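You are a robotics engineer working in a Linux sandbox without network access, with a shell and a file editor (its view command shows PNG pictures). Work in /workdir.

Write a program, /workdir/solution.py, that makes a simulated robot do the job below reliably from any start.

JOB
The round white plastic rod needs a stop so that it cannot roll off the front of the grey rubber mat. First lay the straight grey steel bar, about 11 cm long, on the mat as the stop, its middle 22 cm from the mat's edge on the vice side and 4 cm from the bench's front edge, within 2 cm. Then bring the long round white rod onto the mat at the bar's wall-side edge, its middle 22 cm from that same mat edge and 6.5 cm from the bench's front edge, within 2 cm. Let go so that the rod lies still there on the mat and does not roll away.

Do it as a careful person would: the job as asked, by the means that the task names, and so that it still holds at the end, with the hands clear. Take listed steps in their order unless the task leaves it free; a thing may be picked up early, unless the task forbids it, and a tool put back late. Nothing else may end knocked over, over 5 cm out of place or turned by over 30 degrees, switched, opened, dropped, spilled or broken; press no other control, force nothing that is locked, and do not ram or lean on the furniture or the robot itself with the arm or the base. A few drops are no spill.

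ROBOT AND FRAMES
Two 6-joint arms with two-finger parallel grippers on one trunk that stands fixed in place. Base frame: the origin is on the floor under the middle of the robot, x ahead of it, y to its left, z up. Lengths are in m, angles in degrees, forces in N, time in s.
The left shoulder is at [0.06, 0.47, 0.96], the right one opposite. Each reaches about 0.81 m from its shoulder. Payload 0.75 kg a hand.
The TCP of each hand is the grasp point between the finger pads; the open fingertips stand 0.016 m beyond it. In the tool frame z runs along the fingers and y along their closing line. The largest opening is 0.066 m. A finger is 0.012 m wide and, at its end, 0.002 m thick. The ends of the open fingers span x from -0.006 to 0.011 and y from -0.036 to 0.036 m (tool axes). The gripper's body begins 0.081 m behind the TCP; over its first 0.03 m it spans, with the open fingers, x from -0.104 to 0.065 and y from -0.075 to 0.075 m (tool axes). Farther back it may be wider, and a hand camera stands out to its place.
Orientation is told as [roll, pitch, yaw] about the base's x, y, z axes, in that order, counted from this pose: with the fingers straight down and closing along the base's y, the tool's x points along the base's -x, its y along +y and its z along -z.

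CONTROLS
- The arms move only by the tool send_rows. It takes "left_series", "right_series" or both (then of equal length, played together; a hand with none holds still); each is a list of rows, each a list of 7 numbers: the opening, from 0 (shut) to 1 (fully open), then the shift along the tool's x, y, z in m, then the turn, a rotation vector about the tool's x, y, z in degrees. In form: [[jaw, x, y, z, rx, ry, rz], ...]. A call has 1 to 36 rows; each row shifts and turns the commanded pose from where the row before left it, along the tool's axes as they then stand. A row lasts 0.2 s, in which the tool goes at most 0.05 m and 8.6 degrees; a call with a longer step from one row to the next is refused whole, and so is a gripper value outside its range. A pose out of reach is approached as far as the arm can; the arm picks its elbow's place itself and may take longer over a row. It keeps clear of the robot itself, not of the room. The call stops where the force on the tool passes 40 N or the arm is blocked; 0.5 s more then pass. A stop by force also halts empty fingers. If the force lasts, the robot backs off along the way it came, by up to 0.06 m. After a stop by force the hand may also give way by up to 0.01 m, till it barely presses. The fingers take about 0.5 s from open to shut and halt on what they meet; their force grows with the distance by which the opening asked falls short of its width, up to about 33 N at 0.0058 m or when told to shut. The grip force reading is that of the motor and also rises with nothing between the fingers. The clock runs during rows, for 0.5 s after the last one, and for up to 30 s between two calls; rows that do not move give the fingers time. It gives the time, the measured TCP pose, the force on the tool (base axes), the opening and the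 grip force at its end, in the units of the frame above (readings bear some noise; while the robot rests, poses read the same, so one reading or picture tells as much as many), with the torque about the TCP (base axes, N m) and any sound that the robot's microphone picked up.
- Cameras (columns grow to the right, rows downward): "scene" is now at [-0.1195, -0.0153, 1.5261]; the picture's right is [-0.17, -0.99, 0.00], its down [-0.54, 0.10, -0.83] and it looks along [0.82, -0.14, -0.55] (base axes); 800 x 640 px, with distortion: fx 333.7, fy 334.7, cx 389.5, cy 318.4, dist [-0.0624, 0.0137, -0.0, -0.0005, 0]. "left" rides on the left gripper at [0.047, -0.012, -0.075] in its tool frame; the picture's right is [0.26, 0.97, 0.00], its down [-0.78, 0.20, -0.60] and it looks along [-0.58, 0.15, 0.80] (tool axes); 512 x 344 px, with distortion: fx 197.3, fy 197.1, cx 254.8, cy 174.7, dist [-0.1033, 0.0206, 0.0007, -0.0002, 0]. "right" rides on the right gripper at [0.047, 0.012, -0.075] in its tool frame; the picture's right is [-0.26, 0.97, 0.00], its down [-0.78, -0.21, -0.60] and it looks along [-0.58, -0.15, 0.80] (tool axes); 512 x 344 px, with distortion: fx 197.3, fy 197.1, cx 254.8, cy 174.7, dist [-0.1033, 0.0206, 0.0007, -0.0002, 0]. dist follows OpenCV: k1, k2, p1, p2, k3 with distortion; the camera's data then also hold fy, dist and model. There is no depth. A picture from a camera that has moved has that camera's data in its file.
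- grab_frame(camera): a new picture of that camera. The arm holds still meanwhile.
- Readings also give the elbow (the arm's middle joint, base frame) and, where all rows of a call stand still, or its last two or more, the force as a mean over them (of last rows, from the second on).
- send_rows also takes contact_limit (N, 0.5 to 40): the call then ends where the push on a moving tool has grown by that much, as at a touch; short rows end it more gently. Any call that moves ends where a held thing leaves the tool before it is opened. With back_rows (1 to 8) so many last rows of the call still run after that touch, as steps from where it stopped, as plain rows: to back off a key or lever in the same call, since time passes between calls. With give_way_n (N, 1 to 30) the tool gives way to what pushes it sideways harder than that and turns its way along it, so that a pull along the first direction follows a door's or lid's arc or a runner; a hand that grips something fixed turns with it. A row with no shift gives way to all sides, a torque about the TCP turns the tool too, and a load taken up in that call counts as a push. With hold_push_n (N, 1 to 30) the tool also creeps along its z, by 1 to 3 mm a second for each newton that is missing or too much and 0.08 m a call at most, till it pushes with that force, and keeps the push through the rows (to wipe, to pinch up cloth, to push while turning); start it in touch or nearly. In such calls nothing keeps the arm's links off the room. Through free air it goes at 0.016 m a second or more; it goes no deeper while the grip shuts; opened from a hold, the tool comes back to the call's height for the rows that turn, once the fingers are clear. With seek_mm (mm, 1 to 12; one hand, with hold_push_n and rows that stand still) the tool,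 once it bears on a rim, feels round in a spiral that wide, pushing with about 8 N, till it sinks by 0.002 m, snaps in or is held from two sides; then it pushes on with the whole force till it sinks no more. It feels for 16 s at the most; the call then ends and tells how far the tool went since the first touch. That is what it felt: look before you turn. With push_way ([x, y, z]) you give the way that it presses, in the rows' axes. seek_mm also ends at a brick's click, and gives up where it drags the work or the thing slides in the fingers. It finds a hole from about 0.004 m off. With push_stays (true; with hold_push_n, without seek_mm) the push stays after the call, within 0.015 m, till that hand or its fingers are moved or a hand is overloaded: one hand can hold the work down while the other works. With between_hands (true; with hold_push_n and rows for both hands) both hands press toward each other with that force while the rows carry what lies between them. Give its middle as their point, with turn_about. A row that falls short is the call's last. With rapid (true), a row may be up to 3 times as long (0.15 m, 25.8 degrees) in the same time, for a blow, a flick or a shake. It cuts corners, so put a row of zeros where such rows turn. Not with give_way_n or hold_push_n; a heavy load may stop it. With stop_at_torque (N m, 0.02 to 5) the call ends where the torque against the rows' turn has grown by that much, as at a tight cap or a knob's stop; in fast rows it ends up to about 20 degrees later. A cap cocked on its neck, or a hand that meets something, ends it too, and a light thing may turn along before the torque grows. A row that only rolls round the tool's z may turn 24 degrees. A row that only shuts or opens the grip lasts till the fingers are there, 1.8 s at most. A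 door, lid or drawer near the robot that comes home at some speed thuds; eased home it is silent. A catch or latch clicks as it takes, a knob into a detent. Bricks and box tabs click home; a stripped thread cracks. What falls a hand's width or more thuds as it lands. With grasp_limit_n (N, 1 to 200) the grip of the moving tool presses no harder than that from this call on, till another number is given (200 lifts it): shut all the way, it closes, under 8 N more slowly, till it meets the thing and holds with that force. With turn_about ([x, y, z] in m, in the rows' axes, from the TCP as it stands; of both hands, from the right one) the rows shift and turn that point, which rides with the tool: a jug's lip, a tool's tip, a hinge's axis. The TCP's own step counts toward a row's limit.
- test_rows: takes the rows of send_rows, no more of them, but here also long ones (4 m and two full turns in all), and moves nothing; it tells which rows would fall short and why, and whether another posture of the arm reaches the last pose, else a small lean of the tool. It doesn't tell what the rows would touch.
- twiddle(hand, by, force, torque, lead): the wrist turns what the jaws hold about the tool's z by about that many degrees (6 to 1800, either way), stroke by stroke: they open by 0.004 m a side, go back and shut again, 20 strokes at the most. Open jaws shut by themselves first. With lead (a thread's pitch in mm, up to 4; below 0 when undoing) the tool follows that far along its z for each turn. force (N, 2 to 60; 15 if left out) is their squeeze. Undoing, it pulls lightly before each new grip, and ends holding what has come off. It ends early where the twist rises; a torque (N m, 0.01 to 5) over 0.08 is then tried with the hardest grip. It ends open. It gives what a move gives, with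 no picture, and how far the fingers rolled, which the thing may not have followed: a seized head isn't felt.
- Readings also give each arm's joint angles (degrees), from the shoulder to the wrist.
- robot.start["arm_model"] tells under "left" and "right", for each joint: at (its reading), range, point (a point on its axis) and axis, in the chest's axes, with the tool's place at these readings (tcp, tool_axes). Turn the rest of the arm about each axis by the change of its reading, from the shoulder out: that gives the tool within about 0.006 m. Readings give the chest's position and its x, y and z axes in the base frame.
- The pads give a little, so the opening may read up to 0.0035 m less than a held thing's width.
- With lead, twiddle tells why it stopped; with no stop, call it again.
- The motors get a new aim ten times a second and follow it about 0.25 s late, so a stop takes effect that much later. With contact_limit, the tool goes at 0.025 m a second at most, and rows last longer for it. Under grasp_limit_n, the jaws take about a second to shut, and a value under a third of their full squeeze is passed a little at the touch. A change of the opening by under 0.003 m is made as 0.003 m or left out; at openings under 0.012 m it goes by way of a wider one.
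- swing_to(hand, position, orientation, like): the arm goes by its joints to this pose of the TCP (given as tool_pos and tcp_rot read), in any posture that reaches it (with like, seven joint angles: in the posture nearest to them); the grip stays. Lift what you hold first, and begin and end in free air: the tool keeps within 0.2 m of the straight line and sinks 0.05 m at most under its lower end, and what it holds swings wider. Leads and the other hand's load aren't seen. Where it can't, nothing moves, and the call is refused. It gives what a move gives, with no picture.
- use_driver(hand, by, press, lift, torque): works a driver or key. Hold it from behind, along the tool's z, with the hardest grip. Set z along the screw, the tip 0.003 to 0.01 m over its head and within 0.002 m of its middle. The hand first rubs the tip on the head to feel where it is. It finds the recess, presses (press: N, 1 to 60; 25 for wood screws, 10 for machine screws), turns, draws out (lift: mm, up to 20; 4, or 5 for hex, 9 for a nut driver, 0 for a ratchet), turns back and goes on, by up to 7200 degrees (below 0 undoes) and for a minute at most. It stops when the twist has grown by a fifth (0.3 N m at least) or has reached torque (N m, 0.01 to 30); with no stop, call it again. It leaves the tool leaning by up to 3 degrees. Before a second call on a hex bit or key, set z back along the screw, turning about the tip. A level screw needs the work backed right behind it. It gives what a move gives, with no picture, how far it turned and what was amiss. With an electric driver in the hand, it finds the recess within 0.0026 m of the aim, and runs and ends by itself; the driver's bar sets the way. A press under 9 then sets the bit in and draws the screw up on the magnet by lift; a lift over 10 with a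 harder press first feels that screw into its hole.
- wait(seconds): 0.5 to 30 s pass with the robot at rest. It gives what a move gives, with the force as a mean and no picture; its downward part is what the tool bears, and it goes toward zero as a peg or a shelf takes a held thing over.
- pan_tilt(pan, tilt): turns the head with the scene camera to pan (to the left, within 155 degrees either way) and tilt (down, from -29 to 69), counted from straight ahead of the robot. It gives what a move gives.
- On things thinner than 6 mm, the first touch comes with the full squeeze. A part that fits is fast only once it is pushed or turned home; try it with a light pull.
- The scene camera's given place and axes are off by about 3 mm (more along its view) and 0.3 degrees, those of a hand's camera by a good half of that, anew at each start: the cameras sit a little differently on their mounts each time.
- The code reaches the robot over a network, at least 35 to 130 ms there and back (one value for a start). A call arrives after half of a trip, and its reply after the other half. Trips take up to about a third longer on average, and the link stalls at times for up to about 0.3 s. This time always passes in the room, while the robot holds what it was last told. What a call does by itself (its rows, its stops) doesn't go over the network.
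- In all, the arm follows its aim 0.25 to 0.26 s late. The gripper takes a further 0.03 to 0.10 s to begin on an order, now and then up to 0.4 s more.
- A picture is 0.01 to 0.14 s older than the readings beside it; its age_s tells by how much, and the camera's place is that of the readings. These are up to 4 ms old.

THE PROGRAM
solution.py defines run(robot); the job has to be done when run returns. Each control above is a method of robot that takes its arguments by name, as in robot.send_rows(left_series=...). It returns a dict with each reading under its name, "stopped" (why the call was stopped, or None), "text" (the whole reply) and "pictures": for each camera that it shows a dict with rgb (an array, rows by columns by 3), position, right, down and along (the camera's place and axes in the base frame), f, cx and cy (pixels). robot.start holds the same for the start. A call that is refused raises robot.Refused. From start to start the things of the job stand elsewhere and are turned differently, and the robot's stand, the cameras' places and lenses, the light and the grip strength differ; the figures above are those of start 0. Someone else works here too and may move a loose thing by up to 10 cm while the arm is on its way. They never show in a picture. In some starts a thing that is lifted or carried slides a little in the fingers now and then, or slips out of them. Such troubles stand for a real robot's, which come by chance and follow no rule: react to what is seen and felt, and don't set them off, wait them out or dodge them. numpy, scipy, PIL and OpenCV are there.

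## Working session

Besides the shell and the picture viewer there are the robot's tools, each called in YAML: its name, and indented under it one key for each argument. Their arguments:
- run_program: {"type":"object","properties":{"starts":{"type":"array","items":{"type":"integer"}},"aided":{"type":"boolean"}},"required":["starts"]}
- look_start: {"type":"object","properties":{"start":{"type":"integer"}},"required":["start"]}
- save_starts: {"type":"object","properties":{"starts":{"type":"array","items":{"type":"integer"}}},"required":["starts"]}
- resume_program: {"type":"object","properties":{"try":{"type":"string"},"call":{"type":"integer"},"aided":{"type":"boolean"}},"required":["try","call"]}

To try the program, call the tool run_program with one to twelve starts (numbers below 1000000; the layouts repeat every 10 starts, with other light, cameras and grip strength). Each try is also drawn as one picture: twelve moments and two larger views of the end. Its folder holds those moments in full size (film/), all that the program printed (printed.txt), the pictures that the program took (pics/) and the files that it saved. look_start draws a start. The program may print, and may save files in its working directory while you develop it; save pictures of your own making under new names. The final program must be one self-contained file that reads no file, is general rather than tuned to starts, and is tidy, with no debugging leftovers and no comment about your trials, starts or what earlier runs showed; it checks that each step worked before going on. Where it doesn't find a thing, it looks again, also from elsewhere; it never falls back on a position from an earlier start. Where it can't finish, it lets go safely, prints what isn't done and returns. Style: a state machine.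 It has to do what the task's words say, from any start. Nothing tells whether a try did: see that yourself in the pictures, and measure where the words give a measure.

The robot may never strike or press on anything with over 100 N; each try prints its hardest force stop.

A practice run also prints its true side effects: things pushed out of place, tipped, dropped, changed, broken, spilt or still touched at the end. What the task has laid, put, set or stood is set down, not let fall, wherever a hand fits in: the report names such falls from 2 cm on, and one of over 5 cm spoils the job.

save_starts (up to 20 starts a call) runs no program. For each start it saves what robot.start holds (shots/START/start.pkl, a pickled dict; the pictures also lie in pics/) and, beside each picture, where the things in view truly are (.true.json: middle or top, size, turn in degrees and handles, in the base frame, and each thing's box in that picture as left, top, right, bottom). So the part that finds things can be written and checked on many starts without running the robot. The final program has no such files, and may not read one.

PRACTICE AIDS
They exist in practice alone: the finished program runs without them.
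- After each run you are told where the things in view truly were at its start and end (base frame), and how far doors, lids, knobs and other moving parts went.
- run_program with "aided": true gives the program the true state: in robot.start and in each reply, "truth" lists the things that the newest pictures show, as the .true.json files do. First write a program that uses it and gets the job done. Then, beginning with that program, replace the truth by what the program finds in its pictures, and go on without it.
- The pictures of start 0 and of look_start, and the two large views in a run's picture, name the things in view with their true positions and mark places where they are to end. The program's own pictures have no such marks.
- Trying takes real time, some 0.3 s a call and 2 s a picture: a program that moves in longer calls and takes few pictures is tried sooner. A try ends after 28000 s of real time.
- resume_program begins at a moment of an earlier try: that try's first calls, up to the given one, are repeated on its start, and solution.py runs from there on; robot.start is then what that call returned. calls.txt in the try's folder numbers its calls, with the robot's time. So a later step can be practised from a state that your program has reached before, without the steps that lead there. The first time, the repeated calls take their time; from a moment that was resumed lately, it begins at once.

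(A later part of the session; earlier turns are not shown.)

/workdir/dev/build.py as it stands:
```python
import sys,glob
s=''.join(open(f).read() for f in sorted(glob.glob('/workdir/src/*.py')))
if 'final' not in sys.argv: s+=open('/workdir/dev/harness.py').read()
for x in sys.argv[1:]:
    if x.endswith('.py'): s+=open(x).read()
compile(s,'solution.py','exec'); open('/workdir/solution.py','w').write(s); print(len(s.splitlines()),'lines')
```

run_program:
  starts: [160,161,162,163,164,165,166,167,168,169,179]

```text
start 160: the program ran to its end; ended at 218 s after 132 calls; force stops 0; side effects: none; picture: runs/038_start160/film.png
truly, at the start (base frame, m): tarnished steel bar middle [0.451, 0.075, 0.889], turned -90.0 degrees; rubber bench mat top [0.425, -0.31, 0.888], turned -90.0 degrees; long white rod middle [0.376, 0.1, 0.884], turned -90.0 degrees; throttle safety catch middle [0.493, -0.187, 0.948], turned to -0.0 degrees (shut 0.0, open 65.0); aluminium workpiece middle [0.33, 0.285, 1.023], turned -90.0 degrees; air hose coupler middle [0.48, -0.247, 0.908], turned -12.0 degrees; coupler locking sleeve middle [0.484, -0.226, 0.908], slid to -0.0 (shut 0.0, open 0.005); vice jaw middle [0.318, 0.288, 0.955], slid to -0.0004 (shut -0.036, open 0.07); throttle lever middle [0.501, -0.149, 0.942], turned to -0.0 degrees (shut 0.0, open 10.0); vice handle middle [0.224, 0.288, 0.933], turned to -39.4 degrees (shut 0.0, open 360.0); air die grinder middle [0.502, -0.144, 0.912], turned -12.0 degrees; fine buffing disc middle [0.535, 0.007, 0.909], turned -12.0 degrees; grinder spindle middle [0.531, -0.014, 0.909], turned to 0.0 degrees (shut 0.0, open 360.0); vice tommy bar middle [0.222, 0.33, 0.882], slid to -0.0 (shut 0.0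, open 0.132); lamp power switch middle [0.329, -0.15, 0.767], turned to 14.0 degrees (shut -14.0, open 14.0); rubber bench mat middle [0.58, -0.395, 0.884], turned -91.0 degrees
truly, at the end (base frame, m): tarnished steel bar middle [0.389, -0.257, 0.897], turned -88.0 degrees; rubber bench mat top [0.425, -0.31, 0.888], turned -90.0 degrees; long white rod middle [0.408, -0.255, 0.892], turned -88.0 degrees; aluminium workpiece middle [0.33, 0.285, 1.023], turned -90.0 degrees; vice jaw middle [0.318, 0.288, 0.955], slid to -0.0004 (shut -0.036, open 0.07); vice handle middle [0.224, 0.288, 0.933], turned to -39.4 degrees (shut 0.0, open 360.0); vice tommy bar middle [0.222, 0.33, 0.882], slid to -0.0 (shut 0.0, open 0.132); air hose coupler middle [0.48, -0.247, 0.908], turned -12.0 degrees; coupler locking sleeve middle [0.484, -0.226, 0.908], slid to -0.0 (shut 0.0, open 0.005); rubber bench mat middle [0.58, -0.395, 0.884], turned -91.0 degrees; throttle safety catch middle [0.493, -0.187, 0.948], turned to -0.0 degrees (shut 0.0, open 65.0); chalk jar lid middle [0.643, 0.321, 0.933], turned -90.0 degrees; throttle lever middle [0.501, -0.149, 0.942], turned to -0.0 degrees (shut 0.0, open 10.0)
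truly, parts that move: throttle safety catch turns from 0 (shut) to 65 (open) degrees: -0 at the start, -0 to -0 on the way, -0 at the end; coupler locking sleeve slides from 0 (shut) to 5 (open) mm: -0 at the start, -0 to -0 on the way, -0 at the end; vice jaw slides from -36 (shut) to 70 (open) mm: -0.4 at the start, -0.4 to -0.4 on the way, -0.4 at the end; throttle lever turns from 0 (shut) to 10 (open) degrees: -0 at the start, -0 to -0 on the way, -0 at the end; vice handle turns from 0 (shut) to 360 (open) degrees: -39.4 at the start, -39.4 to -39.4 on the way, -39.4 at the end; grinder spindle turns from 0 (shut) to 360 (open) degrees: 0 at the start, 0 to 0 on the way, 0 at the end; vice tommy bar slides from 0 (shut) to 132 (open) mm: -0 at the start, -0 to -0 on the way, -0 at the end; lamp power switch turns from -14 (shut) to 14 (open) degrees: 14 at the start, 14 to 14 on the way, 14 at the end
APPROACH: the hand's camera does not find the steel bar where it was
Done: the bar lies on the mat as the stop, and the rod lies still at its wall side.

start 161: the program ran to its end; ended at 213 s after 145 calls; force stops 0; side effects: none; picture: runs/038_start161/film.png
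truly, at the start (base frame, m): tarnished steel bar middle [0.423, 0.394, 0.889], turned -90.0 degrees; rubber bench mat top [0.375, 0.04, 0.888], turned -90.0 degrees; long white rod middle [0.323, 0.42, 0.884], turned -90.0 degrees; aluminium workpiece middle [0.28, 0.635, 1.023], turned -90.0 degrees; air hose middle [0.586, -0.411, 0.905]; red shop rag middle [0.617, -0.525, 0.891], its own corners [[0.518, -0.524, 0.882], [0.564, -0.55, 0.881], [0.716, -0.607, 0.883], [0.674, -0.412, 0.881]], 52% lying open; vice jaw middle [0.268, 0.638, 0.955], slid to -0.0004 (shut -0.036, open 0.07); rag can lid middle [0.599, 0.54, 1.064], turned -90.0 degrees; fine buffing disc middle [0.485, 0.357, 0.909], turned -12.0 degrees; grinder spindle middle [0.481, 0.336, 0.909], turned to 0.0 degrees (shut 0.0, open 360.0); vice handle middle [0.174, 0.638, 0.933], turned to -39.4 degrees (shut 0.0, open 360.0); throttle lever middle [0.451, 0.201, 0.942], turned to -0.0 degrees (shut 0.0, open 10.0); stainless rag can middle [0.599, 0.54, 0.971], turned -90.0 degrees; air die grinder middle [0.452, 0.207, 0.912], turned -12.0 degrees; throttle safety catch middle [0.443, 0.163, 0.948], turned to -0.0 degrees (shut 0.0, open 65.0); vice tommy bar middle [0.171, 0.68, 0.882], slid to -0.0 (shut 0.0, open 0.132)
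truly, at the end (base frame, m): tarnished steel bar middle [0.338, 0.099, 0.897], turned -90.0 degrees; rubber bench mat top [0.375, 0.04, 0.888], turned -90.0 degrees; long white rod middle [0.36, 0.099, 0.892], turned -90.0 degrees; aluminium workpiece middle [0.28, 0.635, 1.023], turned -90.0 degrees; vice jaw middle [0.268, 0.638, 0.955], slid to -0.0004 (shut -0.036, open 0.07); vice handle middle [0.174, 0.638, 0.933], turned to -39.4 degrees (shut 0.0, open 360.0); fine buffing disc middle [0.485, 0.357, 0.909], turned -12.0 degrees; grinder spindle middle [0.481, 0.336, 0.909], turned to 0.0 degrees (shut 0.0, open 360.0); rag can lid middle [0.599, 0.54, 1.064], turned -90.0 degrees; vice tommy bar middle [0.171, 0.68, 0.882], slid to -0.0 (shut 0.0, open 0.132); stainless rag can middle [0.599, 0.54, 0.971], turned -90.0 degrees; throttle lever middle [0.451, 0.201, 0.942], turned to -0.0 degrees (shut 0.0, open 10.0); air die grinder middle [0.452, 0.207, 0.912], turned -12.0 degrees; air hose middle [0.586, -0.411, 0.905]; throttle safety catch middle [0.443, 0.163, 0.948], turned to -0.0 degrees (shut 0.0, open 65.0); steel bushing middle [0.575, 0.338, 0.888], turned -90.0 degrees
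truly, parts that move: vice jaw slides from -36 (shut) to 70 (open) mm: -0.4 at the start, -0.4 to -0.4 on the way, -0.4 at the end; grinder spindle turns from 0 (shut) to 360 (open) degrees: 0 at the start, 0 to 0 on the way, 0 at the end; vice handle turns from 0 (shut) to 360 (open) degrees: -39.4 at the start, -39.4 to -39.4 on the way, -39.4 at the end; throttle lever turns from 0 (shut) to 10 (open) degrees: -0 at the start, -0 to -0 on the way, -0 at the end; throttle safety catch turns from 0 (shut) to 65 (open) degrees: -0 at the start, -0 to -0 on the way, -0 at the end; vice tommy bar slides from 0 (shut) to 132 (open) mm: -0 at the start, -0 to -0 on the way, -0 at the end; lamp power switch turns from -14 (shut) to 14 (open) degrees: 14 at the start, 14 to 14 on the way, 14 at the end; coupler locking sleeve slides from 0 (shut) to 5 (open) mm: -0 at the start, -0 to -0 on the way, -0 at the end
APPROACH: the hand's camera does not find the steel bar where it was
Done: the bar lies on the mat as the stop, and the rod lies still at its wall side.

start 162: the program ran to its end; ended at 185 s after 131 calls; force stops 0; side effects: none; picture: runs/038_start162/film.png
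truly, at the start (base frame, m): tarnished steel bar middle [0.46, 0.351, 0.889], turned -90.0 degrees; rubber bench mat top [0.425, -0.01, 0.888], turned -90.0 degrees; long white rod middle [0.386, 0.403, 0.884], turned -90.0 degrees; aluminium workpiece middle [0.33, 0.585, 1.023], turned -90.0 degrees; vice jaw middle [0.318, 0.588, 0.955], slid to -0.0004 (shut -0.036, open 0.07); air hose middle [0.636, -0.461, 0.905]; vice handle middle [0.224, 0.588, 0.933], turned to -39.4 degrees (shut 0.0, open 360.0); rag can lid middle [0.65, 0.49, 1.064], turned -90.0 degrees; fine buffing disc middle [0.535, 0.307, 0.909], turned -12.0 degrees; grinder spindle middle [0.531, 0.286, 0.909], turned to 0.0 degrees (shut 0.0, open 360.0); red shop rag middle [0.667, -0.575, 0.891], its own corners [[0.568, -0.574, 0.882], [0.614, -0.6, 0.881], [0.766, -0.657, 0.883], [0.724, -0.462, 0.881]], 52% lying open; vice tommy bar middle [0.221, 0.63, 0.882], slid to -0.0 (shut 0.0, open 0.132); stainless rag can middle [0.65, 0.49, 0.971], turned -90.0 degrees; throttle lever middle [0.501, 0.151, 0.942], turned to -0.0 degrees (shut 0.0, open 10.0); air die grinder middle [0.502, 0.157, 0.912], turned -12.0 degrees; steel bushing middle [0.625, 0.288, 0.888], turned -90.0 degrees
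truly, at the end (base frame, m): tarnished steel bar middle [0.391, 0.046, 0.897], turned -90.0 degrees; rubber bench mat top [0.425, -0.01, 0.888], turned -90.0 degrees; long white rod middle [0.414, 0.048, 0.892], turned -90.0 degrees; aluminium workpiece middle [0.33, 0.585, 1.023], turned -90.0 degrees; vice jaw middle [0.318, 0.588, 0.955], slid to -0.0004 (shut -0.036, open 0.07); vice handle middle [0.224, 0.588, 0.933], turned to -39.4 degrees (shut 0.0, open 360.0); vice tommy bar middle [0.221, 0.63, 0.882], slid to -0.0 (shut 0.0, open 0.132); rag can lid middle [0.65, 0.49, 1.064], turned -90.0 degrees; fine buffing disc middle [0.535, 0.307, 0.909], turned -12.0 degrees; grinder spindle middle [0.531, 0.286, 0.909], turned to 0.0 degrees (shut 0.0, open 360.0); stainless rag can middle [0.65, 0.49, 0.971], turned -90.0 degrees; air hose middle [0.636, -0.461, 0.905]; throttle lever middle [0.501, 0.151, 0.942], turned to -0.0 degrees (shut 0.0, open 10.0); air die grinder middle [0.502, 0.157, 0.912], turned -12.0 degrees; chalk jar lid middle [0.643, 0.621, 0.933], turned -90.0 degrees
truly, parts that move: vice jaw slides from -36 (shut) to 70 (open) mm: -0.4 at the start, -0.4 to -0.4 on the way, -0.4 at the end; vice handle turns from 0 (shut) to 360 (open) degrees: -39.4 at the start, -39.4 to -39.4 on the way, -39.4 at the end; grinder spindle turns from 0 (shut) to 360 (open) degrees: 0 at the start, 0 to 0 on the way, 0 at the end; vice tommy bar slides from 0 (shut) to 132 (open) mm: -0 at the start, -0 to -0 on the way, -0 at the end; throttle lever turns from 0 (shut) to 10 (open) degrees: -0 at the start, -0 to -0 on the way, -0 at the end; throttle safety catch turns from 0 (shut) to 65 (open) degrees: -0 at the start, -0 to -0 on the way, -0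 at the end; lamp power switch turns from -14 (shut) to 14 (open) degrees: 14 at the start, 14 to 14 on the way, 14 at the end; coupler locking sleeve slides from 0 (shut) to 5 (open) mm: -0 at the start, -0 to -0 on the way, -0 at the end
Done: the bar lies on the mat as the stop, and the rod lies still at its wall side.

start 163: the program ran to its end; ended at 193 s after 133 calls; force stops 0; side effects: none; picture: runs/038_start163/film.png
truly, at the start (base frame, m): tarnished steel bar middle [0.402, 0.396, 0.889], turned -90.0 degrees; rubber bench mat top [0.375, 0.04, 0.888], turned -90.0 degrees; long white rod middle [0.319, 0.405, 0.884], turned -90.0 degrees; air hose middle [0.586, -0.411, 0.905]; aluminium workpiece middle [0.28, 0.635, 1.023], turned -90.0 degrees; red shop rag middle [0.617, -0.525, 0.891], its own corners [[0.518, -0.524, 0.882], [0.564, -0.55, 0.881], [0.716, -0.607, 0.883], [0.674, -0.412, 0.881]], 52% lying open; vice jaw middle [0.268, 0.638, 0.955], slid to -0.0004 (shut -0.036, open 0.07); fine buffing disc middle [0.485, 0.357, 0.909], turned -12.0 degrees; grinder spindle middle [0.481, 0.336, 0.909], turned to 0.0 degrees (shut 0.0, open 360.0); vice handle middle [0.174, 0.638, 0.933], turned to -39.4 degrees (shut 0.0, open 360.0); throttle lever middle [0.451, 0.201, 0.942], turned to -0.0 degrees (shut 0.0, open 10.0); rag can lid middle [0.599, 0.54, 1.064], turned -90.0 degrees; air die grinder middle [0.452, 0.207, 0.912], turned -12.0 degrees; throttle safety catch middle [0.443, 0.163, 0.948], turned to -0.0 degrees (shut 0.0, open 65.0); stainless rag can middle [0.599, 0.54, 0.971], turned -90.0 degrees; vice tommy bar middle [0.171, 0.68, 0.882], slid to -0.0 (shut 0.0, open 0.132)
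truly, at the end (base frame, m): tarnished steel bar middle [0.343, 0.102, 0.897], turned -88.0 degrees; rubber bench mat top [0.375, 0.04, 0.888], turned -90.0 degrees; long white rod middle [0.367, 0.1, 0.892], turned -88.0 degrees; aluminium workpiece middle [0.28, 0.635, 1.023], turned -90.0 degrees; vice jaw middle [0.268, 0.638, 0.955], slid to -0.0004 (shut -0.036, open 0.07); vice handle middle [0.174, 0.638, 0.933], turned to -39.4 degrees (shut 0.0, open 360.0); fine buffing disc middle [0.485, 0.357, 0.909], turned -12.0 degrees; grinder spindle middle [0.481, 0.336, 0.909], turned to 0.0 degrees (shut 0.0, open 360.0); rag can lid middle [0.599, 0.54, 1.064], turned -90.0 degrees; vice tommy bar middle [0.171, 0.68, 0.882], slid to -0.0 (shut 0.0, open 0.132); throttle lever middle [0.451, 0.201, 0.942], turned to -0.0 degrees (shut 0.0, open 10.0); stainless rag can middle [0.599, 0.54, 0.971], turned -90.0 degrees; air die grinder middle [0.452, 0.207, 0.912], turned -12.0 degrees; air hose middle [0.586, -0.411, 0.905]; throttle safety catch middle [0.443, 0.163, 0.948], turned to -0.0 degrees (shut 0.0, open 65.0); steel bushing middle [0.575, 0.338, 0.888], turned -90.0 degrees
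truly, parts that move: vice jaw slides from -36 (shut) to 70 (open) mm: -0.4 at the start, -0.4 to -0.4 on the way, -0.4 at the end; grinder spindle turns from 0 (shut) to 360 (open) degrees: 0 at the start, 0 to 0 on the way, 0 at the end; vice handle turns from 0 (shut) to 360 (open) degrees: -39.4 at the start, -39.4 to -39.4 on the way, -39.4 at the end; throttle lever turns from 0 (shut) to 10 (open) degrees: -0 at the start, -0 to -0 on the way, -0 at the end; throttle safety catch turns from 0 (shut) to 65 (open) degrees: -0 at the start, -0 to -0 on the way, -0 at the end; vice tommy bar slides from 0 (shut) to 132 (open) mm: -0 at the start, -0 to -0 on the way, -0 at the end; coupler locking sleeve slides from 0 (shut) to 5 (open) mm: -0 at the start, -0 to -0 on the way, -0 at the end; lamp power switch turns from -14 (shut) to 14 (open) degrees: 14 at the start, 14 to 14 on the way, 14 at the end
Done: the bar lies on the mat as the stop, and the rod lies still at its wall side.

start 164: the program ran to its end; ended at 522 s after 342 calls; force stops 0; side effects: none; picture: runs/038_start164/film.png
truly, at the start (base frame, m): tarnished steel bar middle [0.526, 0.238, 0.889], turned -90.0 degrees; rubber bench mat top [0.475, -0.16, 0.888], turned -90.0 degrees; long white rod middle [0.433, 0.232, 0.884], turned -90.0 degrees; aluminium workpiece middle [0.38, 0.435, 1.023], turned -90.0 degrees; vice jaw middle [0.369, 0.437, 0.955], slid to -0.0004 (shut -0.036, open 0.07); vice handle middle [0.274, 0.438, 0.933], turned to -39.4 degrees (shut 0.0, open 360.0); fine buffing disc middle [0.585, 0.157, 0.909], turned -12.0 degrees; grinder spindle middle [0.581, 0.136, 0.909], turned to 0.0 degrees (shut 0.0, open 360.0); throttle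 safety catch middle [0.543, -0.037, 0.948], turned to -0.0 degrees (shut 0.0, open 65.0); air hose coupler middle [0.53, -0.097, 0.908], turned -12.0 degrees; coupler locking sleeve middle [0.534, -0.076, 0.908], slid to -0.0 (shut 0.0, open 0.005); throttle lever middle [0.551, 0.001, 0.942], turned to -0.0 degrees (shut 0.0, open 10.0); air die grinder middle [0.552, 0.006, 0.912], turned -12.0 degrees; lamp power switch middle [0.379, 0.0, 0.767], turned to 14.0 degrees (shut -14.0, open 14.0); vice tommy bar middle [0.272, 0.48, 0.882], slid to -0.0 (shut 0.0, open 0.132); steel bushing middle [0.675, 0.137, 0.888], turned -90.0 degrees
truly, at the end (base frame, m): tarnished steel bar middle [0.444, -0.102, 0.897], turned -91.0 degrees; rubber bench mat top [0.475, -0.16, 0.888], turned -90.0 degrees; long white rod middle [0.467, -0.102, 0.892], turned -91.0 degrees; aluminium workpiece middle [0.38, 0.435, 1.023], turned -90.0 degrees; vice jaw middle [0.369, 0.437, 0.955], slid to -0.0004 (shut -0.036, open 0.07); vice handle middle [0.274, 0.438, 0.933], turned to -39.4 degrees (shut 0.0, open 360.0); vice tommy bar middle [0.272, 0.48, 0.882], slid to -0.0 (shut 0.0, open 0.132); rag can lid middle [0.7, 0.339, 1.064], turned -90.0 degrees
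truly, parts that move: vice jaw slides from -36 (shut) to 70 (open) mm: -0.4 at the start, -0.4 to -0.4 on the way, -0.4 at the end; vice handle turns from 0 (shut) to 360 (open) degrees: -39.4 at the start, -39.4 to -39.4 on the way, -39.4 at the end; grinder spindle turns from 0 (shut) to 360 (open) degrees: 0 at the start, 0 to 0 on the way, 0 at the end; throttle safety catch turns from 0 (shut) to 65 (open) degrees: -0 at the start, -0 to -0 on the way, -0 at the end; coupler locking sleeve slides from 0 (shut) to 5 (open) mm: -0 at the start, -0 to -0 on the way, -0 at the end; throttle lever turns from 0 (shut) to 10 (open) degrees: -0 at the start, -0 to -0 on the way, -0 at the end; lamp power switch turns from -14 (shut) to 14 (open) degrees: 14 at the start, 14 to 14 on the way, 14 at the end; vice tommy bar slides from 0 (shut) to 132 (open) mm: -0 at the start, -0 to -0 on the way, -0 at the end
CARRY: the left arm was stopped: stopped in row 8 (left hand): the held thing left the tool; the commanded pose is now the measured one
CARRY: the left arm was stopped: stopped in row 4 (left hand): the held thing left the tool; the commanded pose is now the measured one
CARRY: the steel bar is not in the fingers
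RECOVER: the left arm was stopped: stopped in row 1 (left hand): the held thing left the tool; the commanded pose is now the measured one
CARRY: the left arm was stopped: stopped in row 5 (left hand): the held thing left the tool; the commanded pose is now the measured one
Done: the bar lies on the mat as the stop, and the rod lies still at its wall side.

start 165: the program ran to its end; ended at 187 s after 130 calls; force stops 0; side effects: none; picture: runs/038_start165/film.png
truly, at the start (base frame, m): tarnished steel bar middle [0.48, 0.384, 0.889], turned -90.0 degrees; rubber bench mat top [0.425, -0.01, 0.888], turned -90.0 degrees; long white rod middle [0.369, 0.405, 0.884], turned -90.0 degrees; air hose middle [0.636, -0.461, 0.905]; aluminium workpiece middle [0.33, 0.585, 1.023], turned -90.0 degrees; red shop rag middle [0.667, -0.575, 0.891], its own corners [[0.568, -0.574, 0.882], [0.614, -0.6, 0.881], [0.766, -0.657, 0.883], [0.724, -0.462, 0.881]], 52% lying open; vice jaw middle [0.318, 0.588, 0.955], slid to -0.0004 (shut -0.036, open 0.07); throttle lever middle [0.501, 0.151, 0.942], turned to -0.0 degrees (shut 0.0, open 10.0); grinder spindle middle [0.531, 0.286, 0.909], turned to 0.0 degrees (shut 0.0, open 360.0); fine buffing disc middle [0.535, 0.307, 0.909], turned -12.0 degrees; vice handle middle [0.224, 0.588, 0.933], turned to -39.4 degrees (shut 0.0, open 360.0); air die grinder middle [0.502, 0.157, 0.912], turned -12.0 degrees; coupler locking sleeve middle [0.484, 0.074, 0.908], slid to -0.0 (shut 0.0, open 0.005); air hose coupler middle [0.48, 0.053, 0.908], turned -12.0 degrees; rag can lid middle [0.65, 0.49, 1.064], turned -90.0 degrees; lamp power switch middle [0.329, 0.15, 0.767], turned to 14.0 degrees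 (shut -14.0, open 14.0)
truly, at the end (base frame, m): tarnished steel bar middle [0.391, 0.047, 0.897], turned -87.0 degrees; rubber bench mat top [0.425, -0.01, 0.888], turned -90.0 degrees; long white rod middle [0.409, 0.045, 0.892], turned -89.0 degrees; aluminium workpiece middle [0.33, 0.585, 1.023], turned -90.0 degrees; vice jaw middle [0.318, 0.588, 0.955], slid to -0.0004 (shut -0.036, open 0.07); vice handle middle [0.224, 0.588, 0.933], turned to -39.4 degrees (shut 0.0, open 360.0); vice tommy bar middle [0.221, 0.63, 0.882], slid to -0.0 (shut 0.0, open 0.132); rag can lid middle [0.65, 0.49, 1.064], turned -90.0 degrees; fine buffing disc middle [0.535, 0.307, 0.909], turned -12.0 degrees; grinder spindle middle [0.531, 0.286, 0.909], turned to 0.0 degrees (shut 0.0, open 360.0); stainless rag can middle [0.65, 0.49, 0.971], turned -90.0 degrees; air hose middle [0.636, -0.461, 0.905]; throttle lever middle [0.501, 0.151, 0.942], turned to -0.0 degrees (shut 0.0, open 10.0); chalk jar lid middle [0.643, 0.621, 0.933], turned -90.0 degrees; air die grinder middle [0.502, 0.157, 0.912], turned -12.0 degrees
truly, parts that move: vice jaw slides from -36 (shut) to 70 (open) mm: -0.4 at the start, -0.4 to -0.4 on the way, -0.4 at the end; throttle lever turns from 0 (shut) to 10 (open) degrees: -0 at the start, -0 to -0 on the way, -0 at the end; grinder spindle turns from 0 (shut) to 360 (open) degrees: 0 at the start, 0 to 0 on the way, 0 at the end; vice handle turns from 0 (shut) to 360 (open) degrees: -39.4 at the start, -39.4 to -39.4 on the way, -39.4 at the end; coupler locking sleeve slides from 0 (shut) to 5 (open) mm: -0 at the start, -0 to -0 on the way, -0 at the end; lamp power switch turns from -14 (shut) to 14 (open) degrees: 14 at the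 start, 14 to 14 on the way, 14 at the end; vice tommy bar slides from 0 (shut) to 132 (open) mm: -0 at the start, -0 to -0 on the way, -0 at the end; throttle safety catch turns from 0 (shut) to 65 (open) degrees: -0 at the start, -0 to -0 on the way, -0 at the end
Done: the bar lies on the mat as the stop, and the rod lies still at its wall side.

start 166: the program ran to its end; ended at 361 s after 229 calls; force stops 0; side effects: none; picture: runs/038_start166/film.png
truly, at the start (base frame, m): tarnished steel bar middle [0.51, 0.093, 0.889], turned -90.0 degrees; rubber bench mat top [0.475, -0.26, 0.888], turned -90.0 degrees; long white rod middle [0.445, 0.113, 0.884], turned -90.0 degrees; aluminium workpiece middle [0.38, 0.335, 1.023], turned -90.0 degrees; vice jaw middle [0.368, 0.338, 0.955], slid to -0.0004 (shut -0.036, open 0.07); vice handle middle [0.274, 0.338, 0.933], turned to -39.4 degrees (shut 0.0, open 360.0); throttle safety catch middle [0.543, -0.137, 0.948], turned to -0.0 degrees (shut 0.0, open 65.0); air hose coupler middle [0.53, -0.197, 0.908], turned -12.0 degrees; coupler locking sleeve middle [0.534, -0.176, 0.908], slid to -0.0 (shut 0.0, open 0.005); fine buffing disc middle [0.585, 0.057, 0.909], turned -12.0 degrees; grinder spindle middle [0.581, 0.036, 0.909], turned to 0.0 degrees (shut 0.0, open 360.0); throttle lever middle [0.551, -0.099, 0.942], turned to -0.0 degrees (shut 0.0, open 10.0); vice tommy bar middle [0.271, 0.38, 0.882], slid to -0.0 (shut 0.0, open 0.132); air die grinder middle [0.552, -0.093, 0.912], turned -12.0 degrees; lamp power switch middle [0.379, -0.1, 0.767], turned to 14.0 degrees (shut -14.0, open 14.0); steel bushing middle [0.675, 0.038, 0.888], turned -90.0 degrees
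truly, at the end (base frame, m): tarnished steel bar middle [0.445, -0.203, 0.897], turned -91.0 degrees; rubber bench mat top [0.475, -0.26, 0.888], turned -90.0 degrees; long white rod middle [0.469, -0.199, 0.892], turned -92.0 degrees; aluminium workpiece middle [0.38, 0.335, 1.023], turned -90.0 degrees; vice jaw middle [0.368, 0.338, 0.955], slid to -0.0004 (shut -0.036, open 0.07); vice handle middle [0.274, 0.338, 0.933], turned to -39.4 degrees (shut 0.0, open 360.0); vice tommy bar middle [0.271, 0.38, 0.882], slid to -0.0 (shut 0.0, open 0.132); air hose coupler middle [0.53, -0.197, 0.908], turned -12.0 degrees
truly, parts that move: vice jaw slides from -36 (shut) to 70 (open) mm: -0.4 at the start, -0.4 to -0.4 on the way, -0.4 at the end; vice handle turns from 0 (shut) to 360 (open) degrees: -39.4 at the start, -39.4 to -39.4 on the way, -39.4 at the end; throttle safety catch turns from 0 (shut) to 65 (open) degrees: -0 at the start, -0 to -0 on the way, -0 at the end; coupler locking sleeve slides from 0 (shut) to 5 (open) mm: -0 at the start, -0 to -0 on the way, -0 at the end; grinder spindle turns from 0 (shut) to 360 (open) degrees: 0 at the start, 0 to 0 on the way, 0 at the end; throttle lever turns from 0 (shut) to 10 (open) degrees: -0 at the start, -0 to -0 on the way, -0 at the end; vice tommy bar slides from 0 (shut) to 132 (open) mm: -0 at the start, -0 to -0 on the way, -0 at the end; lamp power switch turns from -14 (shut) to 14 (open) degrees: 14 at the start, 14 to 14 on the way, 14 at the end
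APPROACH: the hand's camera does not find the steel bar where it was
Done: the bar lies on the mat as the stop, and the rod lies still at its wall side.

start 167: the program ran to its end; ended at 191 s after 133 calls; force stops 0; side effects: none; picture: runs/038_start167/film.png
truly, at the start (base frame, m): tarnished steel bar middle [0.351, 0.471, 0.889], turned -90.0 degrees; rubber bench mat top [0.325, 0.04, 0.888], turned -90.0 degrees; long white rod middle [0.281, 0.452, 0.884], turned -90.0 degrees; air hose middle [0.536, -0.411, 0.905]; red shop rag middle [0.567, -0.525, 0.891], its own corners [[0.468, -0.524, 0.882], [0.514, -0.55, 0.881], [0.666, -0.607, 0.883], [0.624, -0.412, 0.881]], 52% lying open; throttle lever middle [0.401, 0.201, 0.942], turned to -0.0 degrees (shut 0.0, open 10.0); grinder spindle middle [0.431, 0.336, 0.909], turned to 0.0 degrees (shut 0.0, open 360.0); air die grinder middle [0.402, 0.207, 0.912], turned -12.0 degrees; fine buffing disc middle [0.435, 0.357, 0.909], turned -12.0 degrees; aluminium workpiece middle [0.23, 0.635, 1.023], turned -90.0 degrees; coupler locking sleeve middle [0.384, 0.124, 0.908], slid to -0.0 (shut 0.0, open 0.005); air hose coupler middle [0.38, 0.103, 0.908], turned -12.0 degrees; oil bottle nozzle cap middle [0.593, 0.238, 1.03], turned -90.0 degrees; rag can lid middle [0.549, 0.54, 1.064], turned -90.0 degrees; steel bushing middle [0.525, 0.338, 0.888], turned -90.0 degrees; vice jaw middle [0.218, 0.638, 0.955], slid to -0.0004 (shut -0.036, open 0.07)
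truly, at the end (base frame, m): tarnished steel bar middle [0.292, 0.1, 0.897], turned -90.0 degrees; rubber bench mat top [0.325, 0.04, 0.888], turned -90.0 degrees; long white rod middle [0.314, 0.096, 0.892], turned -88.0 degrees; aluminium workpiece middle [0.23, 0.635, 1.023], turned -90.0 degrees; vice jaw middle [0.218, 0.638, 0.955], slid to -0.0004 (shut -0.036, open 0.07); rag can lid middle [0.549, 0.54, 1.064], turned -90.0 degrees; fine buffing disc middle [0.435, 0.357, 0.909], turned -12.0 degrees; grinder spindle middle [0.431, 0.336, 0.909], turned to 0.0 degrees (shut 0.0, open 360.0); vice handle middle [0.124, 0.638, 0.933], turned to -39.4 degrees (shut 0.0, open 360.0); stainless rag can middle [0.549, 0.54, 0.971], turned -90.0 degrees; air hose middle [0.536, -0.411, 0.905]; throttle lever middle [0.401, 0.201, 0.942], turned to -0.0 degrees (shut 0.0, open 10.0); air die grinder middle [0.402, 0.207, 0.912], turned -12.0 degrees; vice tommy bar middle [0.121, 0.68, 0.882], slid to -0.0 (shut 0.0, open 0.132); steel bushing middle [0.525, 0.338, 0.888], turned -90.0 degrees; throttle safety catch middle [0.393, 0.163, 0.948], turned to -0.0 degrees (shut 0.0, open 65.0)
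truly, parts that move: throttle lever turns from 0 (shut) to 10 (open) degrees: -0 at the start, -0 to -0 on the way, -0 at the end; grinder spindle turns from 0 (shut) to 360 (open) degrees: 0 at the start, 0 to 0 on the way, 0 at the end; coupler locking sleeve slides from 0 (shut) to 5 (open) mm: -0 at the start, -0 to -0 on the way, -0 at the end; vice jaw slides from -36 (shut) to 70 (open) mm: -0.4 at the start, -0.4 to -0.4 on the way, -0.4 at the end; vice handle turns from 0 (shut) to 360 (open) degrees: -39.4 at the start, -39.4 to -39.4 on the way, -39.4 at the end; vice tommy bar slides from 0 (shut) to 132 (open) mm: -0 at the start, -0 to -0 on the way, -0 at the end; throttle safety catch turns from 0 (shut) to 65 (open) degrees: -0 at the start, -0 to -0 on the way, -0 at the end; lamp power switch turns from -14 (shut) to 14 (open) degrees: 14 at the start, 14 to 14 on the way, 14 at the end
Done: the bar lies on the mat as the stop, and the rod lies still at its wall side.

start 168: the program ran to its end; ended at 312 s after 205 calls; force stops 1, the hardest at 40 N; side effects: none; picture: runs/038_start168/film.png
truly, at the start (base frame, m): tarnished steel bar middle [0.45, 0.152, 0.889], turned -90.0 degrees; rubber bench mat top [0.475, -0.26, 0.888], turned -90.0 degrees; long white rod middle [0.42, 0.109, 0.884], turned -90.0 degrees; aluminium workpiece middle [0.38, 0.335, 1.023], turned -90.0 degrees; vice jaw middle [0.368, 0.338, 0.955], slid to -0.0004 (shut -0.036, open 0.07); vice handle middle [0.274, 0.338, 0.933], turned to -39.4 degrees (shut 0.0, open 360.0); fine buffing disc middle [0.585, 0.057, 0.909], turned -12.0 degrees; grinder spindle middle [0.581, 0.036, 0.909], turned to 0.0 degrees (shut 0.0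, open 360.0); vice tommy bar middle [0.271, 0.38, 0.882], slid to -0.0 (shut 0.0, open 0.132); throttle safety catch middle [0.543, -0.137, 0.948], turned to -0.0 degrees (shut 0.0, open 65.0); throttle lever middle [0.551, -0.099, 0.942], turned to -0.0 degrees (shut 0.0, open 10.0); air die grinder middle [0.552, -0.093, 0.912], turned -12.0 degrees; coupler locking sleeve middle [0.534, -0.176, 0.908], slid to -0.0 (shut 0.0, open 0.005); air hose coupler middle [0.53, -0.197, 0.908], turned -12.0 degrees; lamp power switch middle [0.379, -0.1, 0.767], turned to 14.0 degrees (shut -14.0, open 14.0); steel bushing middle [0.675, 0.038, 0.888], turned -90.0 degrees
truly, at the end (base frame, m): tarnished steel bar middle [0.438, -0.201, 0.897], turned -90.0 degrees; rubber bench mat top [0.475, -0.26, 0.888], turned -90.0 degrees; long white rod middle [0.46, -0.201, 0.892], turned -90.0 degrees; aluminium workpiece middle [0.38, 0.335, 1.023], turned -90.0 degrees; vice jaw middle [0.368, 0.338, 0.955], slid to -0.0004 (shut -0.036, open 0.07); vice handle middle [0.274, 0.338, 0.933], turned to -39.4 degrees (shut 0.0, open 360.0); vice tommy bar middle [0.271, 0.38, 0.882], slid to -0.0 (shut 0.0, open 0.132); air hose coupler middle [0.53, -0.197, 0.908], turned -12.0 degrees; rubber bench mat middle [0.631, -0.344, 0.884], turned -91.0 degrees
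truly, parts that move: vice jaw slides from -36 (shut) to 70 (open) mm: -0.4 at the start, -0.4 to -0.4 on the way, -0.4 at the end; vice handle turns from 0 (shut) to 360 (open) degrees: -39.4 at the start, -39.4 to -39.4 on the way, -39.4 at the end; grinder spindle turns from 0 (shut) to 360 (open) degrees: 0 at the start, 0 to 0 on the way, 0 at the end; vice tommy bar slides from 0 (shut) to 132 (open) mm: -0 at the start, -0 to -0 on the way, -0 at the end; throttle safety catch turns from 0 (shut) to 65 (open) degrees: -0 at the start, -0 to -0 on the way, -0 at the end; throttle lever turns from 0 (shut) to 10 (open) degrees: -0 at the start, -0 to -0 on the way, -0 at the end; coupler locking sleeve slides from 0 (shut) to 5 (open) mm: -0 at the start, -0 to -0 on the way, -0 at the end; lamp power switch turns from -14 (shut) to 14 (open) degrees: 14 at the start, 14 to 14 on the way, 14 at the end
CARRY: the left arm was stopped: stopped in row 4 (left hand): the force on the tool passed its limit at 40 N (the readings are from after the stop); the commanded pose is now the measured one
Done: the bar lies on the mat as the stop, and the rod lies still at its wall side.

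start 169: the program ran to its end; ended at 286 s after 179 calls; force stops 0; side effects: none; picture: runs/038_start169/film.png
truly, at the start (base frame, m): tarnished steel bar middle [0.528, 0.048, 0.889], turned -90.0 degrees; rubber bench mat top [0.475, -0.36, 0.888], turned -90.0 degrees; long white rod middle [0.447, 0.036, 0.884], turned -90.0 degrees; aluminium workpiece middle [0.38, 0.235, 1.023], turned -90.0 degrees; vice jaw middle [0.368, 0.237, 0.955], slid to -0.0004 (shut -0.036, open 0.07); vice handle middle [0.274, 0.238, 0.933], turned to -39.4 degrees (shut 0.0, open 360.0); chalk jar lid middle [0.693, 0.271, 0.933], turned -90.0 degrees; rag can lid middle [0.7, 0.139, 1.064], turned -90.0 degrees; throttle safety catch middle [0.543, -0.237, 0.948], turned to -0.0 degrees (shut 0.0, open 65.0); stainless rag can middle [0.7, 0.139, 0.971], turned -90.0 degrees; chalk dust jar middle [0.693, 0.271, 0.909], turned -90.0 degrees; air hose coupler middle [0.53, -0.297, 0.908], turned -12.0 degrees; coupler locking sleeve middle [0.534, -0.276, 0.908], slid to -0.0 (shut 0.0, open 0.005); throttle lever middle [0.551, -0.199, 0.942], turned to -0.0 degrees (shut 0.0, open 10.0); vice tommy bar middle [0.271, 0.28, 0.882], slid to -0.0 (shut 0.0, open 0.132); air die grinder middle [0.552, -0.194, 0.912], turned -12.0 degrees
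truly, at the end (base frame, m): tarnished steel bar middle [0.443, -0.302, 0.897], turned -96.0 degrees; rubber bench mat top [0.475, -0.36, 0.888], turned -90.0 degrees; long white rod middle [0.468, -0.3, 0.892], turned -99.0 degrees; aluminium workpiece middle [0.38, 0.235, 1.023], turned -90.0 degrees; vice jaw middle [0.368, 0.237, 0.955], slid to -0.0004 (shut -0.036, open 0.07); vice handle middle [0.274, 0.238, 0.933], turned to -39.4 degrees (shut 0.0, open 360.0); vice tommy bar middle [0.271, 0.28, 0.882], slid to -0.0 (shut 0.0, open 0.132); air hose coupler middle [0.53, -0.297, 0.908], turned -12.0 degrees; coupler locking sleeve middle [0.534, -0.276, 0.908], slid to -0.0 (shut 0.0, open 0.005); throttle safety catch middle [0.543, -0.237, 0.948], turned to -0.0 degrees (shut 0.0, open 65.0); throttle lever middle [0.551, -0.199, 0.942], turned to -0.0 degrees (shut 0.0, open 10.0); rubber bench mat middle [0.63, -0.445, 0.884], turned -91.0 degrees
truly, parts that move: vice jaw slides from -36 (shut) to 70 (open) mm: -0.4 at the start, -0.4 to -0.4 on the way, -0.4 at the end; vice handle turns from 0 (shut) to 360 (open) degrees: -39.4 at the start, -39.4 to -39.4 on the way, -39.4 at the end; throttle safety catch turns from 0 (shut) to 65 (open) degrees: -0 at the start, -0 to -0 on the way, -0 at the end; coupler locking sleeve slides from 0 (shut) to 5 (open) mm: -0 at the start, -0 to -0 on the way, -0 at the end; throttle lever turns from 0 (shut) to 10 (open) degrees: -0 at the start, -0 to -0 on the way, -0 at the end; vice tommy bar slides from 0 (shut) to 132 (open) mm: -0 at the start, -0 to -0 on the way, -0 at the end; lamp power switch turns from -14 (shut) to 14 (open) degrees: 14 at the start, 14 to 14 on the way, 14 at the end; grinder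 spindle turns from 0 (shut) to 360 (open) degrees: 0 at the start, 0 to 0 on the way, 0 at the end
APPROACH: the hand's camera does not find the steel bar where it was
CARRY: the right arm was stopped: stopped in row 6 (right hand): the held thing left the tool; the commanded pose is now the measured one
Done: the bar lies on the mat as the stop, and the rod lies still at its wall side.

start 179: the program ran to its end; ended at 259 s after 174 calls; force stops 0; side effects: none; picture: runs/038_start179/film.png
truly, at the start (base frame, m): tarnished steel bar middle [0.528, 0.048, 0.889], turned -90.0 degrees; rubber bench mat top [0.475, -0.36, 0.888], turned -90.0 degrees; long white rod middle [0.447, 0.036, 0.884], turned -90.0 degrees; aluminium workpiece middle [0.38, 0.237, 1.024], turned -91.0 degrees; vice jaw middle [0.368, 0.238, 0.955], slid to -0.0001 (shut -0.036, open 0.07); vice handle middle [0.274, 0.238, 0.933], turned to -13.3 degrees (shut 0.0, open 360.0); vice tommy bar middle [0.271, 0.253, 0.868], slid to -0.0 (shut 0.0, open 0.132); throttle safety catch middle [0.543, -0.237, 0.948], turned to -0.0 degrees (shut 0.0, open 65.0); air hose coupler middle [0.53, -0.297, 0.908], turned -12.0 degrees; coupler locking sleeve middle [0.534, -0.276, 0.908], slid to -0.0 (shut 0.0, open 0.005); throttle lever middle [0.551, -0.199, 0.942], turned to -0.0 degrees (shut 0.0, open 10.0); air die grinder middle [0.552, -0.193, 0.912], turned -12.0 degrees; rubber bench mat middle [0.631, -0.444, 0.884], turned -91.0 degrees; lamp power switch middle [0.379, -0.2, 0.767], turned to 14.0 degrees (shut -14.0, open 14.0); rag can lid middle [0.7, 0.14, 1.064], turned -90.0 degrees; fine buffing disc middle [0.585, -0.043, 0.909], turned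 -12.0 degrees
truly, at the end (base frame, m): tarnished steel bar middle [0.446, -0.301, 0.897], turned -92.0 degrees; rubber bench mat top [0.475, -0.36, 0.888], turned -90.0 degrees; long white rod middle [0.47, -0.303, 0.892], turned -92.0 degrees; aluminium workpiece middle [0.38, 0.237, 1.024], turned -91.0 degrees; vice jaw middle [0.368, 0.238, 0.955], slid to -0.0001 (shut -0.036, open 0.07); vice handle middle [0.274, 0.238, 0.933], turned to -13.3 degrees (shut 0.0, open 360.0); vice tommy bar middle [0.271, 0.253, 0.868], slid to -0.0 (shut 0.0, open 0.132); air hose coupler middle [0.53, -0.297, 0.908], turned -12.0 degrees; coupler locking sleeve middle [0.534, -0.276, 0.908], slid to -0.0 (shut 0.0, open 0.005); throttle safety catch middle [0.543, -0.237, 0.948], turned to -0.0 degrees (shut 0.0, open 65.0); throttle lever middle [0.551, -0.199, 0.942], turned to -0.0 degrees (shut 0.0, open 10.0); rubber bench mat middle [0.631, -0.444, 0.884], turned -91.0 degrees
truly, parts that move: vice jaw slides from -36 (shut) to 70 (open) mm: -0.1 at the start, -0.1 to -0.1 on the way, -0.1 at the end; vice handle turns from 0 (shut) to 360 (open) degrees: -13.3 at the start, -13.3 to -13.3 on the way, -13.3 at the end; vice tommy bar slides from 0 (shut) to 132 (open) mm: -0 at the start, -0 to -0 on the way, -0 at the end; throttle safety catch turns from 0 (shut) to 65 (open) degrees: -0 at the start, -0 to -0 on the way, -0 at the end; coupler locking sleeve slides from 0 (shut) to 5 (open) mm: -0 at the start, -0 to -0 on the way, -0 at the end; throttle lever turns from 0 (shut) to 10 (open) degrees: -0 at the start, -0 to -0 on the way, -0 at the end; lamp power switch turns from -14 (shut) to 14 (open) degrees: 14 at the start, 14 to 14 on the way,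 14 at the end; grinder spindle turns from 0 (shut) to 360 (open) degrees: 0 at the start, 0 to 0 on the way, 0 at the end
Done: the bar lies on the mat as the stop, and the rod lies still at its wall side.
```

View /workdir/runs/038_start169/film.png

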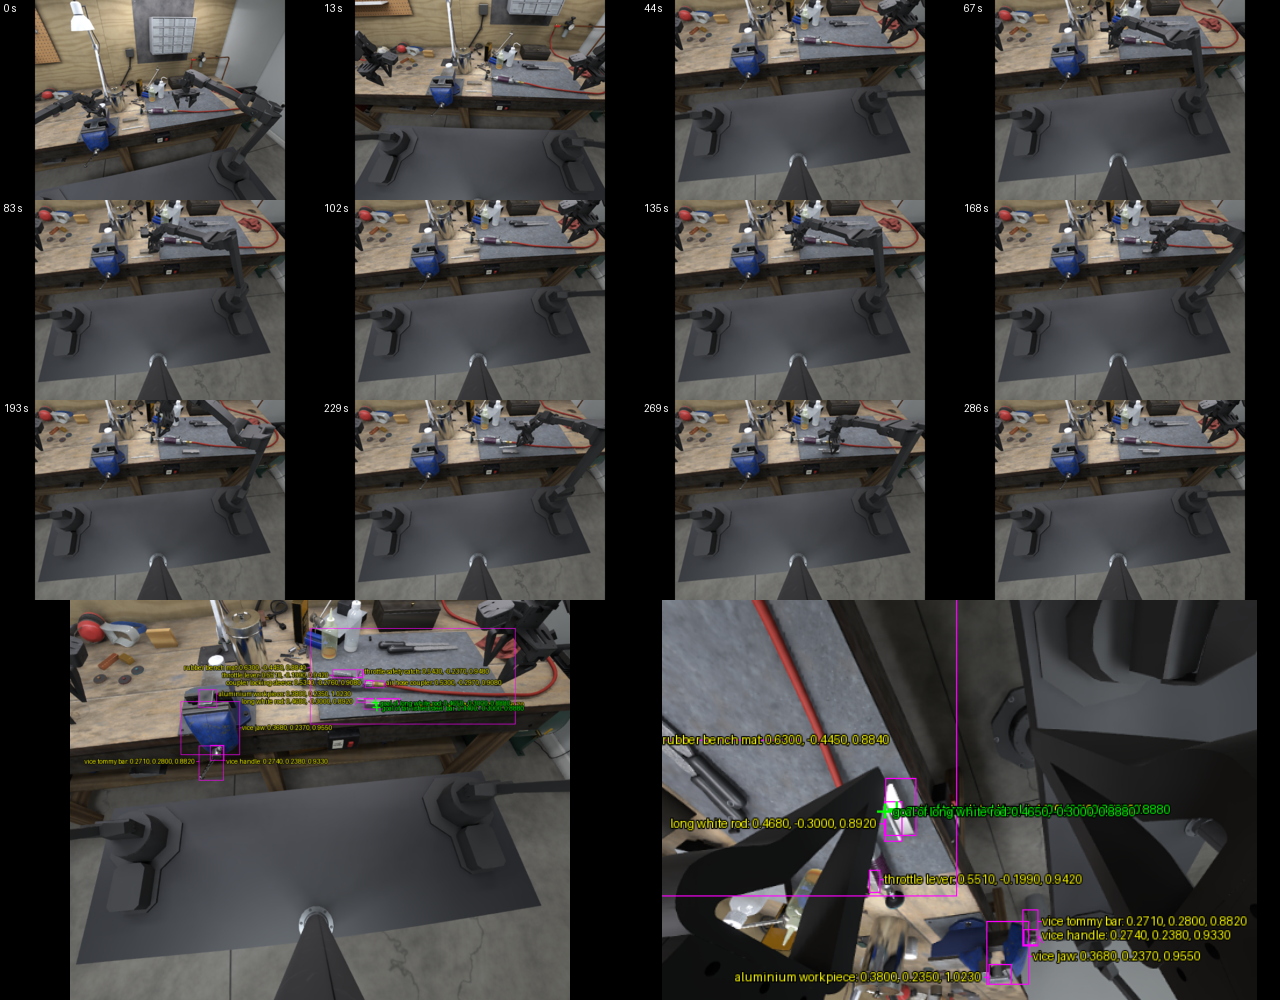

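```bash
cd /workdir && cut -c1-200 runs/038_start169/calls.txt | sed -n '1,8p;40,100p'
```

```text
1 1.8 s send_rows
2 5.4 s send_rows
3 6.2 s swing_to
4 10.8 s send_rows
5 11.6 s swing_to
6 12.9 s pan_tilt
7 12.9 s grab_frame
8 14.6 s pan_tilt
40 81.1 s send_rows
41 82.3 s send_rows
42 83.5 s send_rows
43 84.7 s send_rows
44 85.9 s send_rows
45 86.8 s send_rows
46 88.0 s send_rows
47 89.6 s send_rows
48 90.8 s send_rows
49 93.1 s send_rows
50 95.1 s send_rows
51 97.3 s send_rows
52 100.5 s send_rows
53 101.3 s swing_to
54 102.4 s pan_tilt
55 102.5 s grab_frame
56 120.1 s send_rows
57 122.1 s send_rows
58 122.1 s grab_frame
59 123.7 s send_rows
60 126.0 s send_rows
61 126.1 s grab_frame
62 127.5 s send_rows
63 127.6 s grab_frame
64 129.1 s send_rows
65 130.2 s send_rows
66 131.4 s send_rows
67 132.6 s send_rows
68 133.7 s send_rows
69 134.9 s send_rows
70 136.1 s send_rows
71 137.2 s send_rows
72 138.4 s send_rows
73 139.7 s send_rows
74 140.9 s send_rows
75 142.0 s send_rows
76 143.2 s send_rows
77 144.2 s send_rows
78 145.3 s send_rows
79 146.9 s send_rows
80 148.1 s send_rows
81 149.6 s send_rows
82 151.6 s send_rows
83 153.4 s send_rows
84 155.0 s send_rows
85 156.9 s send_rows
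86 158.9 s send_rows
87 160.9 s send_rows
88 162.1 s send_rows
89 163.2 s send_rows
90 164.4 s send_rows
91 165.6 s send_rows
92 166.7 s send_rows
93 167.9 s send_rows
94 169.1 s send_rows
95 170.2 s send_rows
96 171.4 s send_rows
97 172.6 s send_rows
98 173.5 s send_rows
99 174.7 s send_rows
100 176.9 s send_rows
```

```bash
cd /workdir && python dev/build.py
```

```text
1579 lines
```

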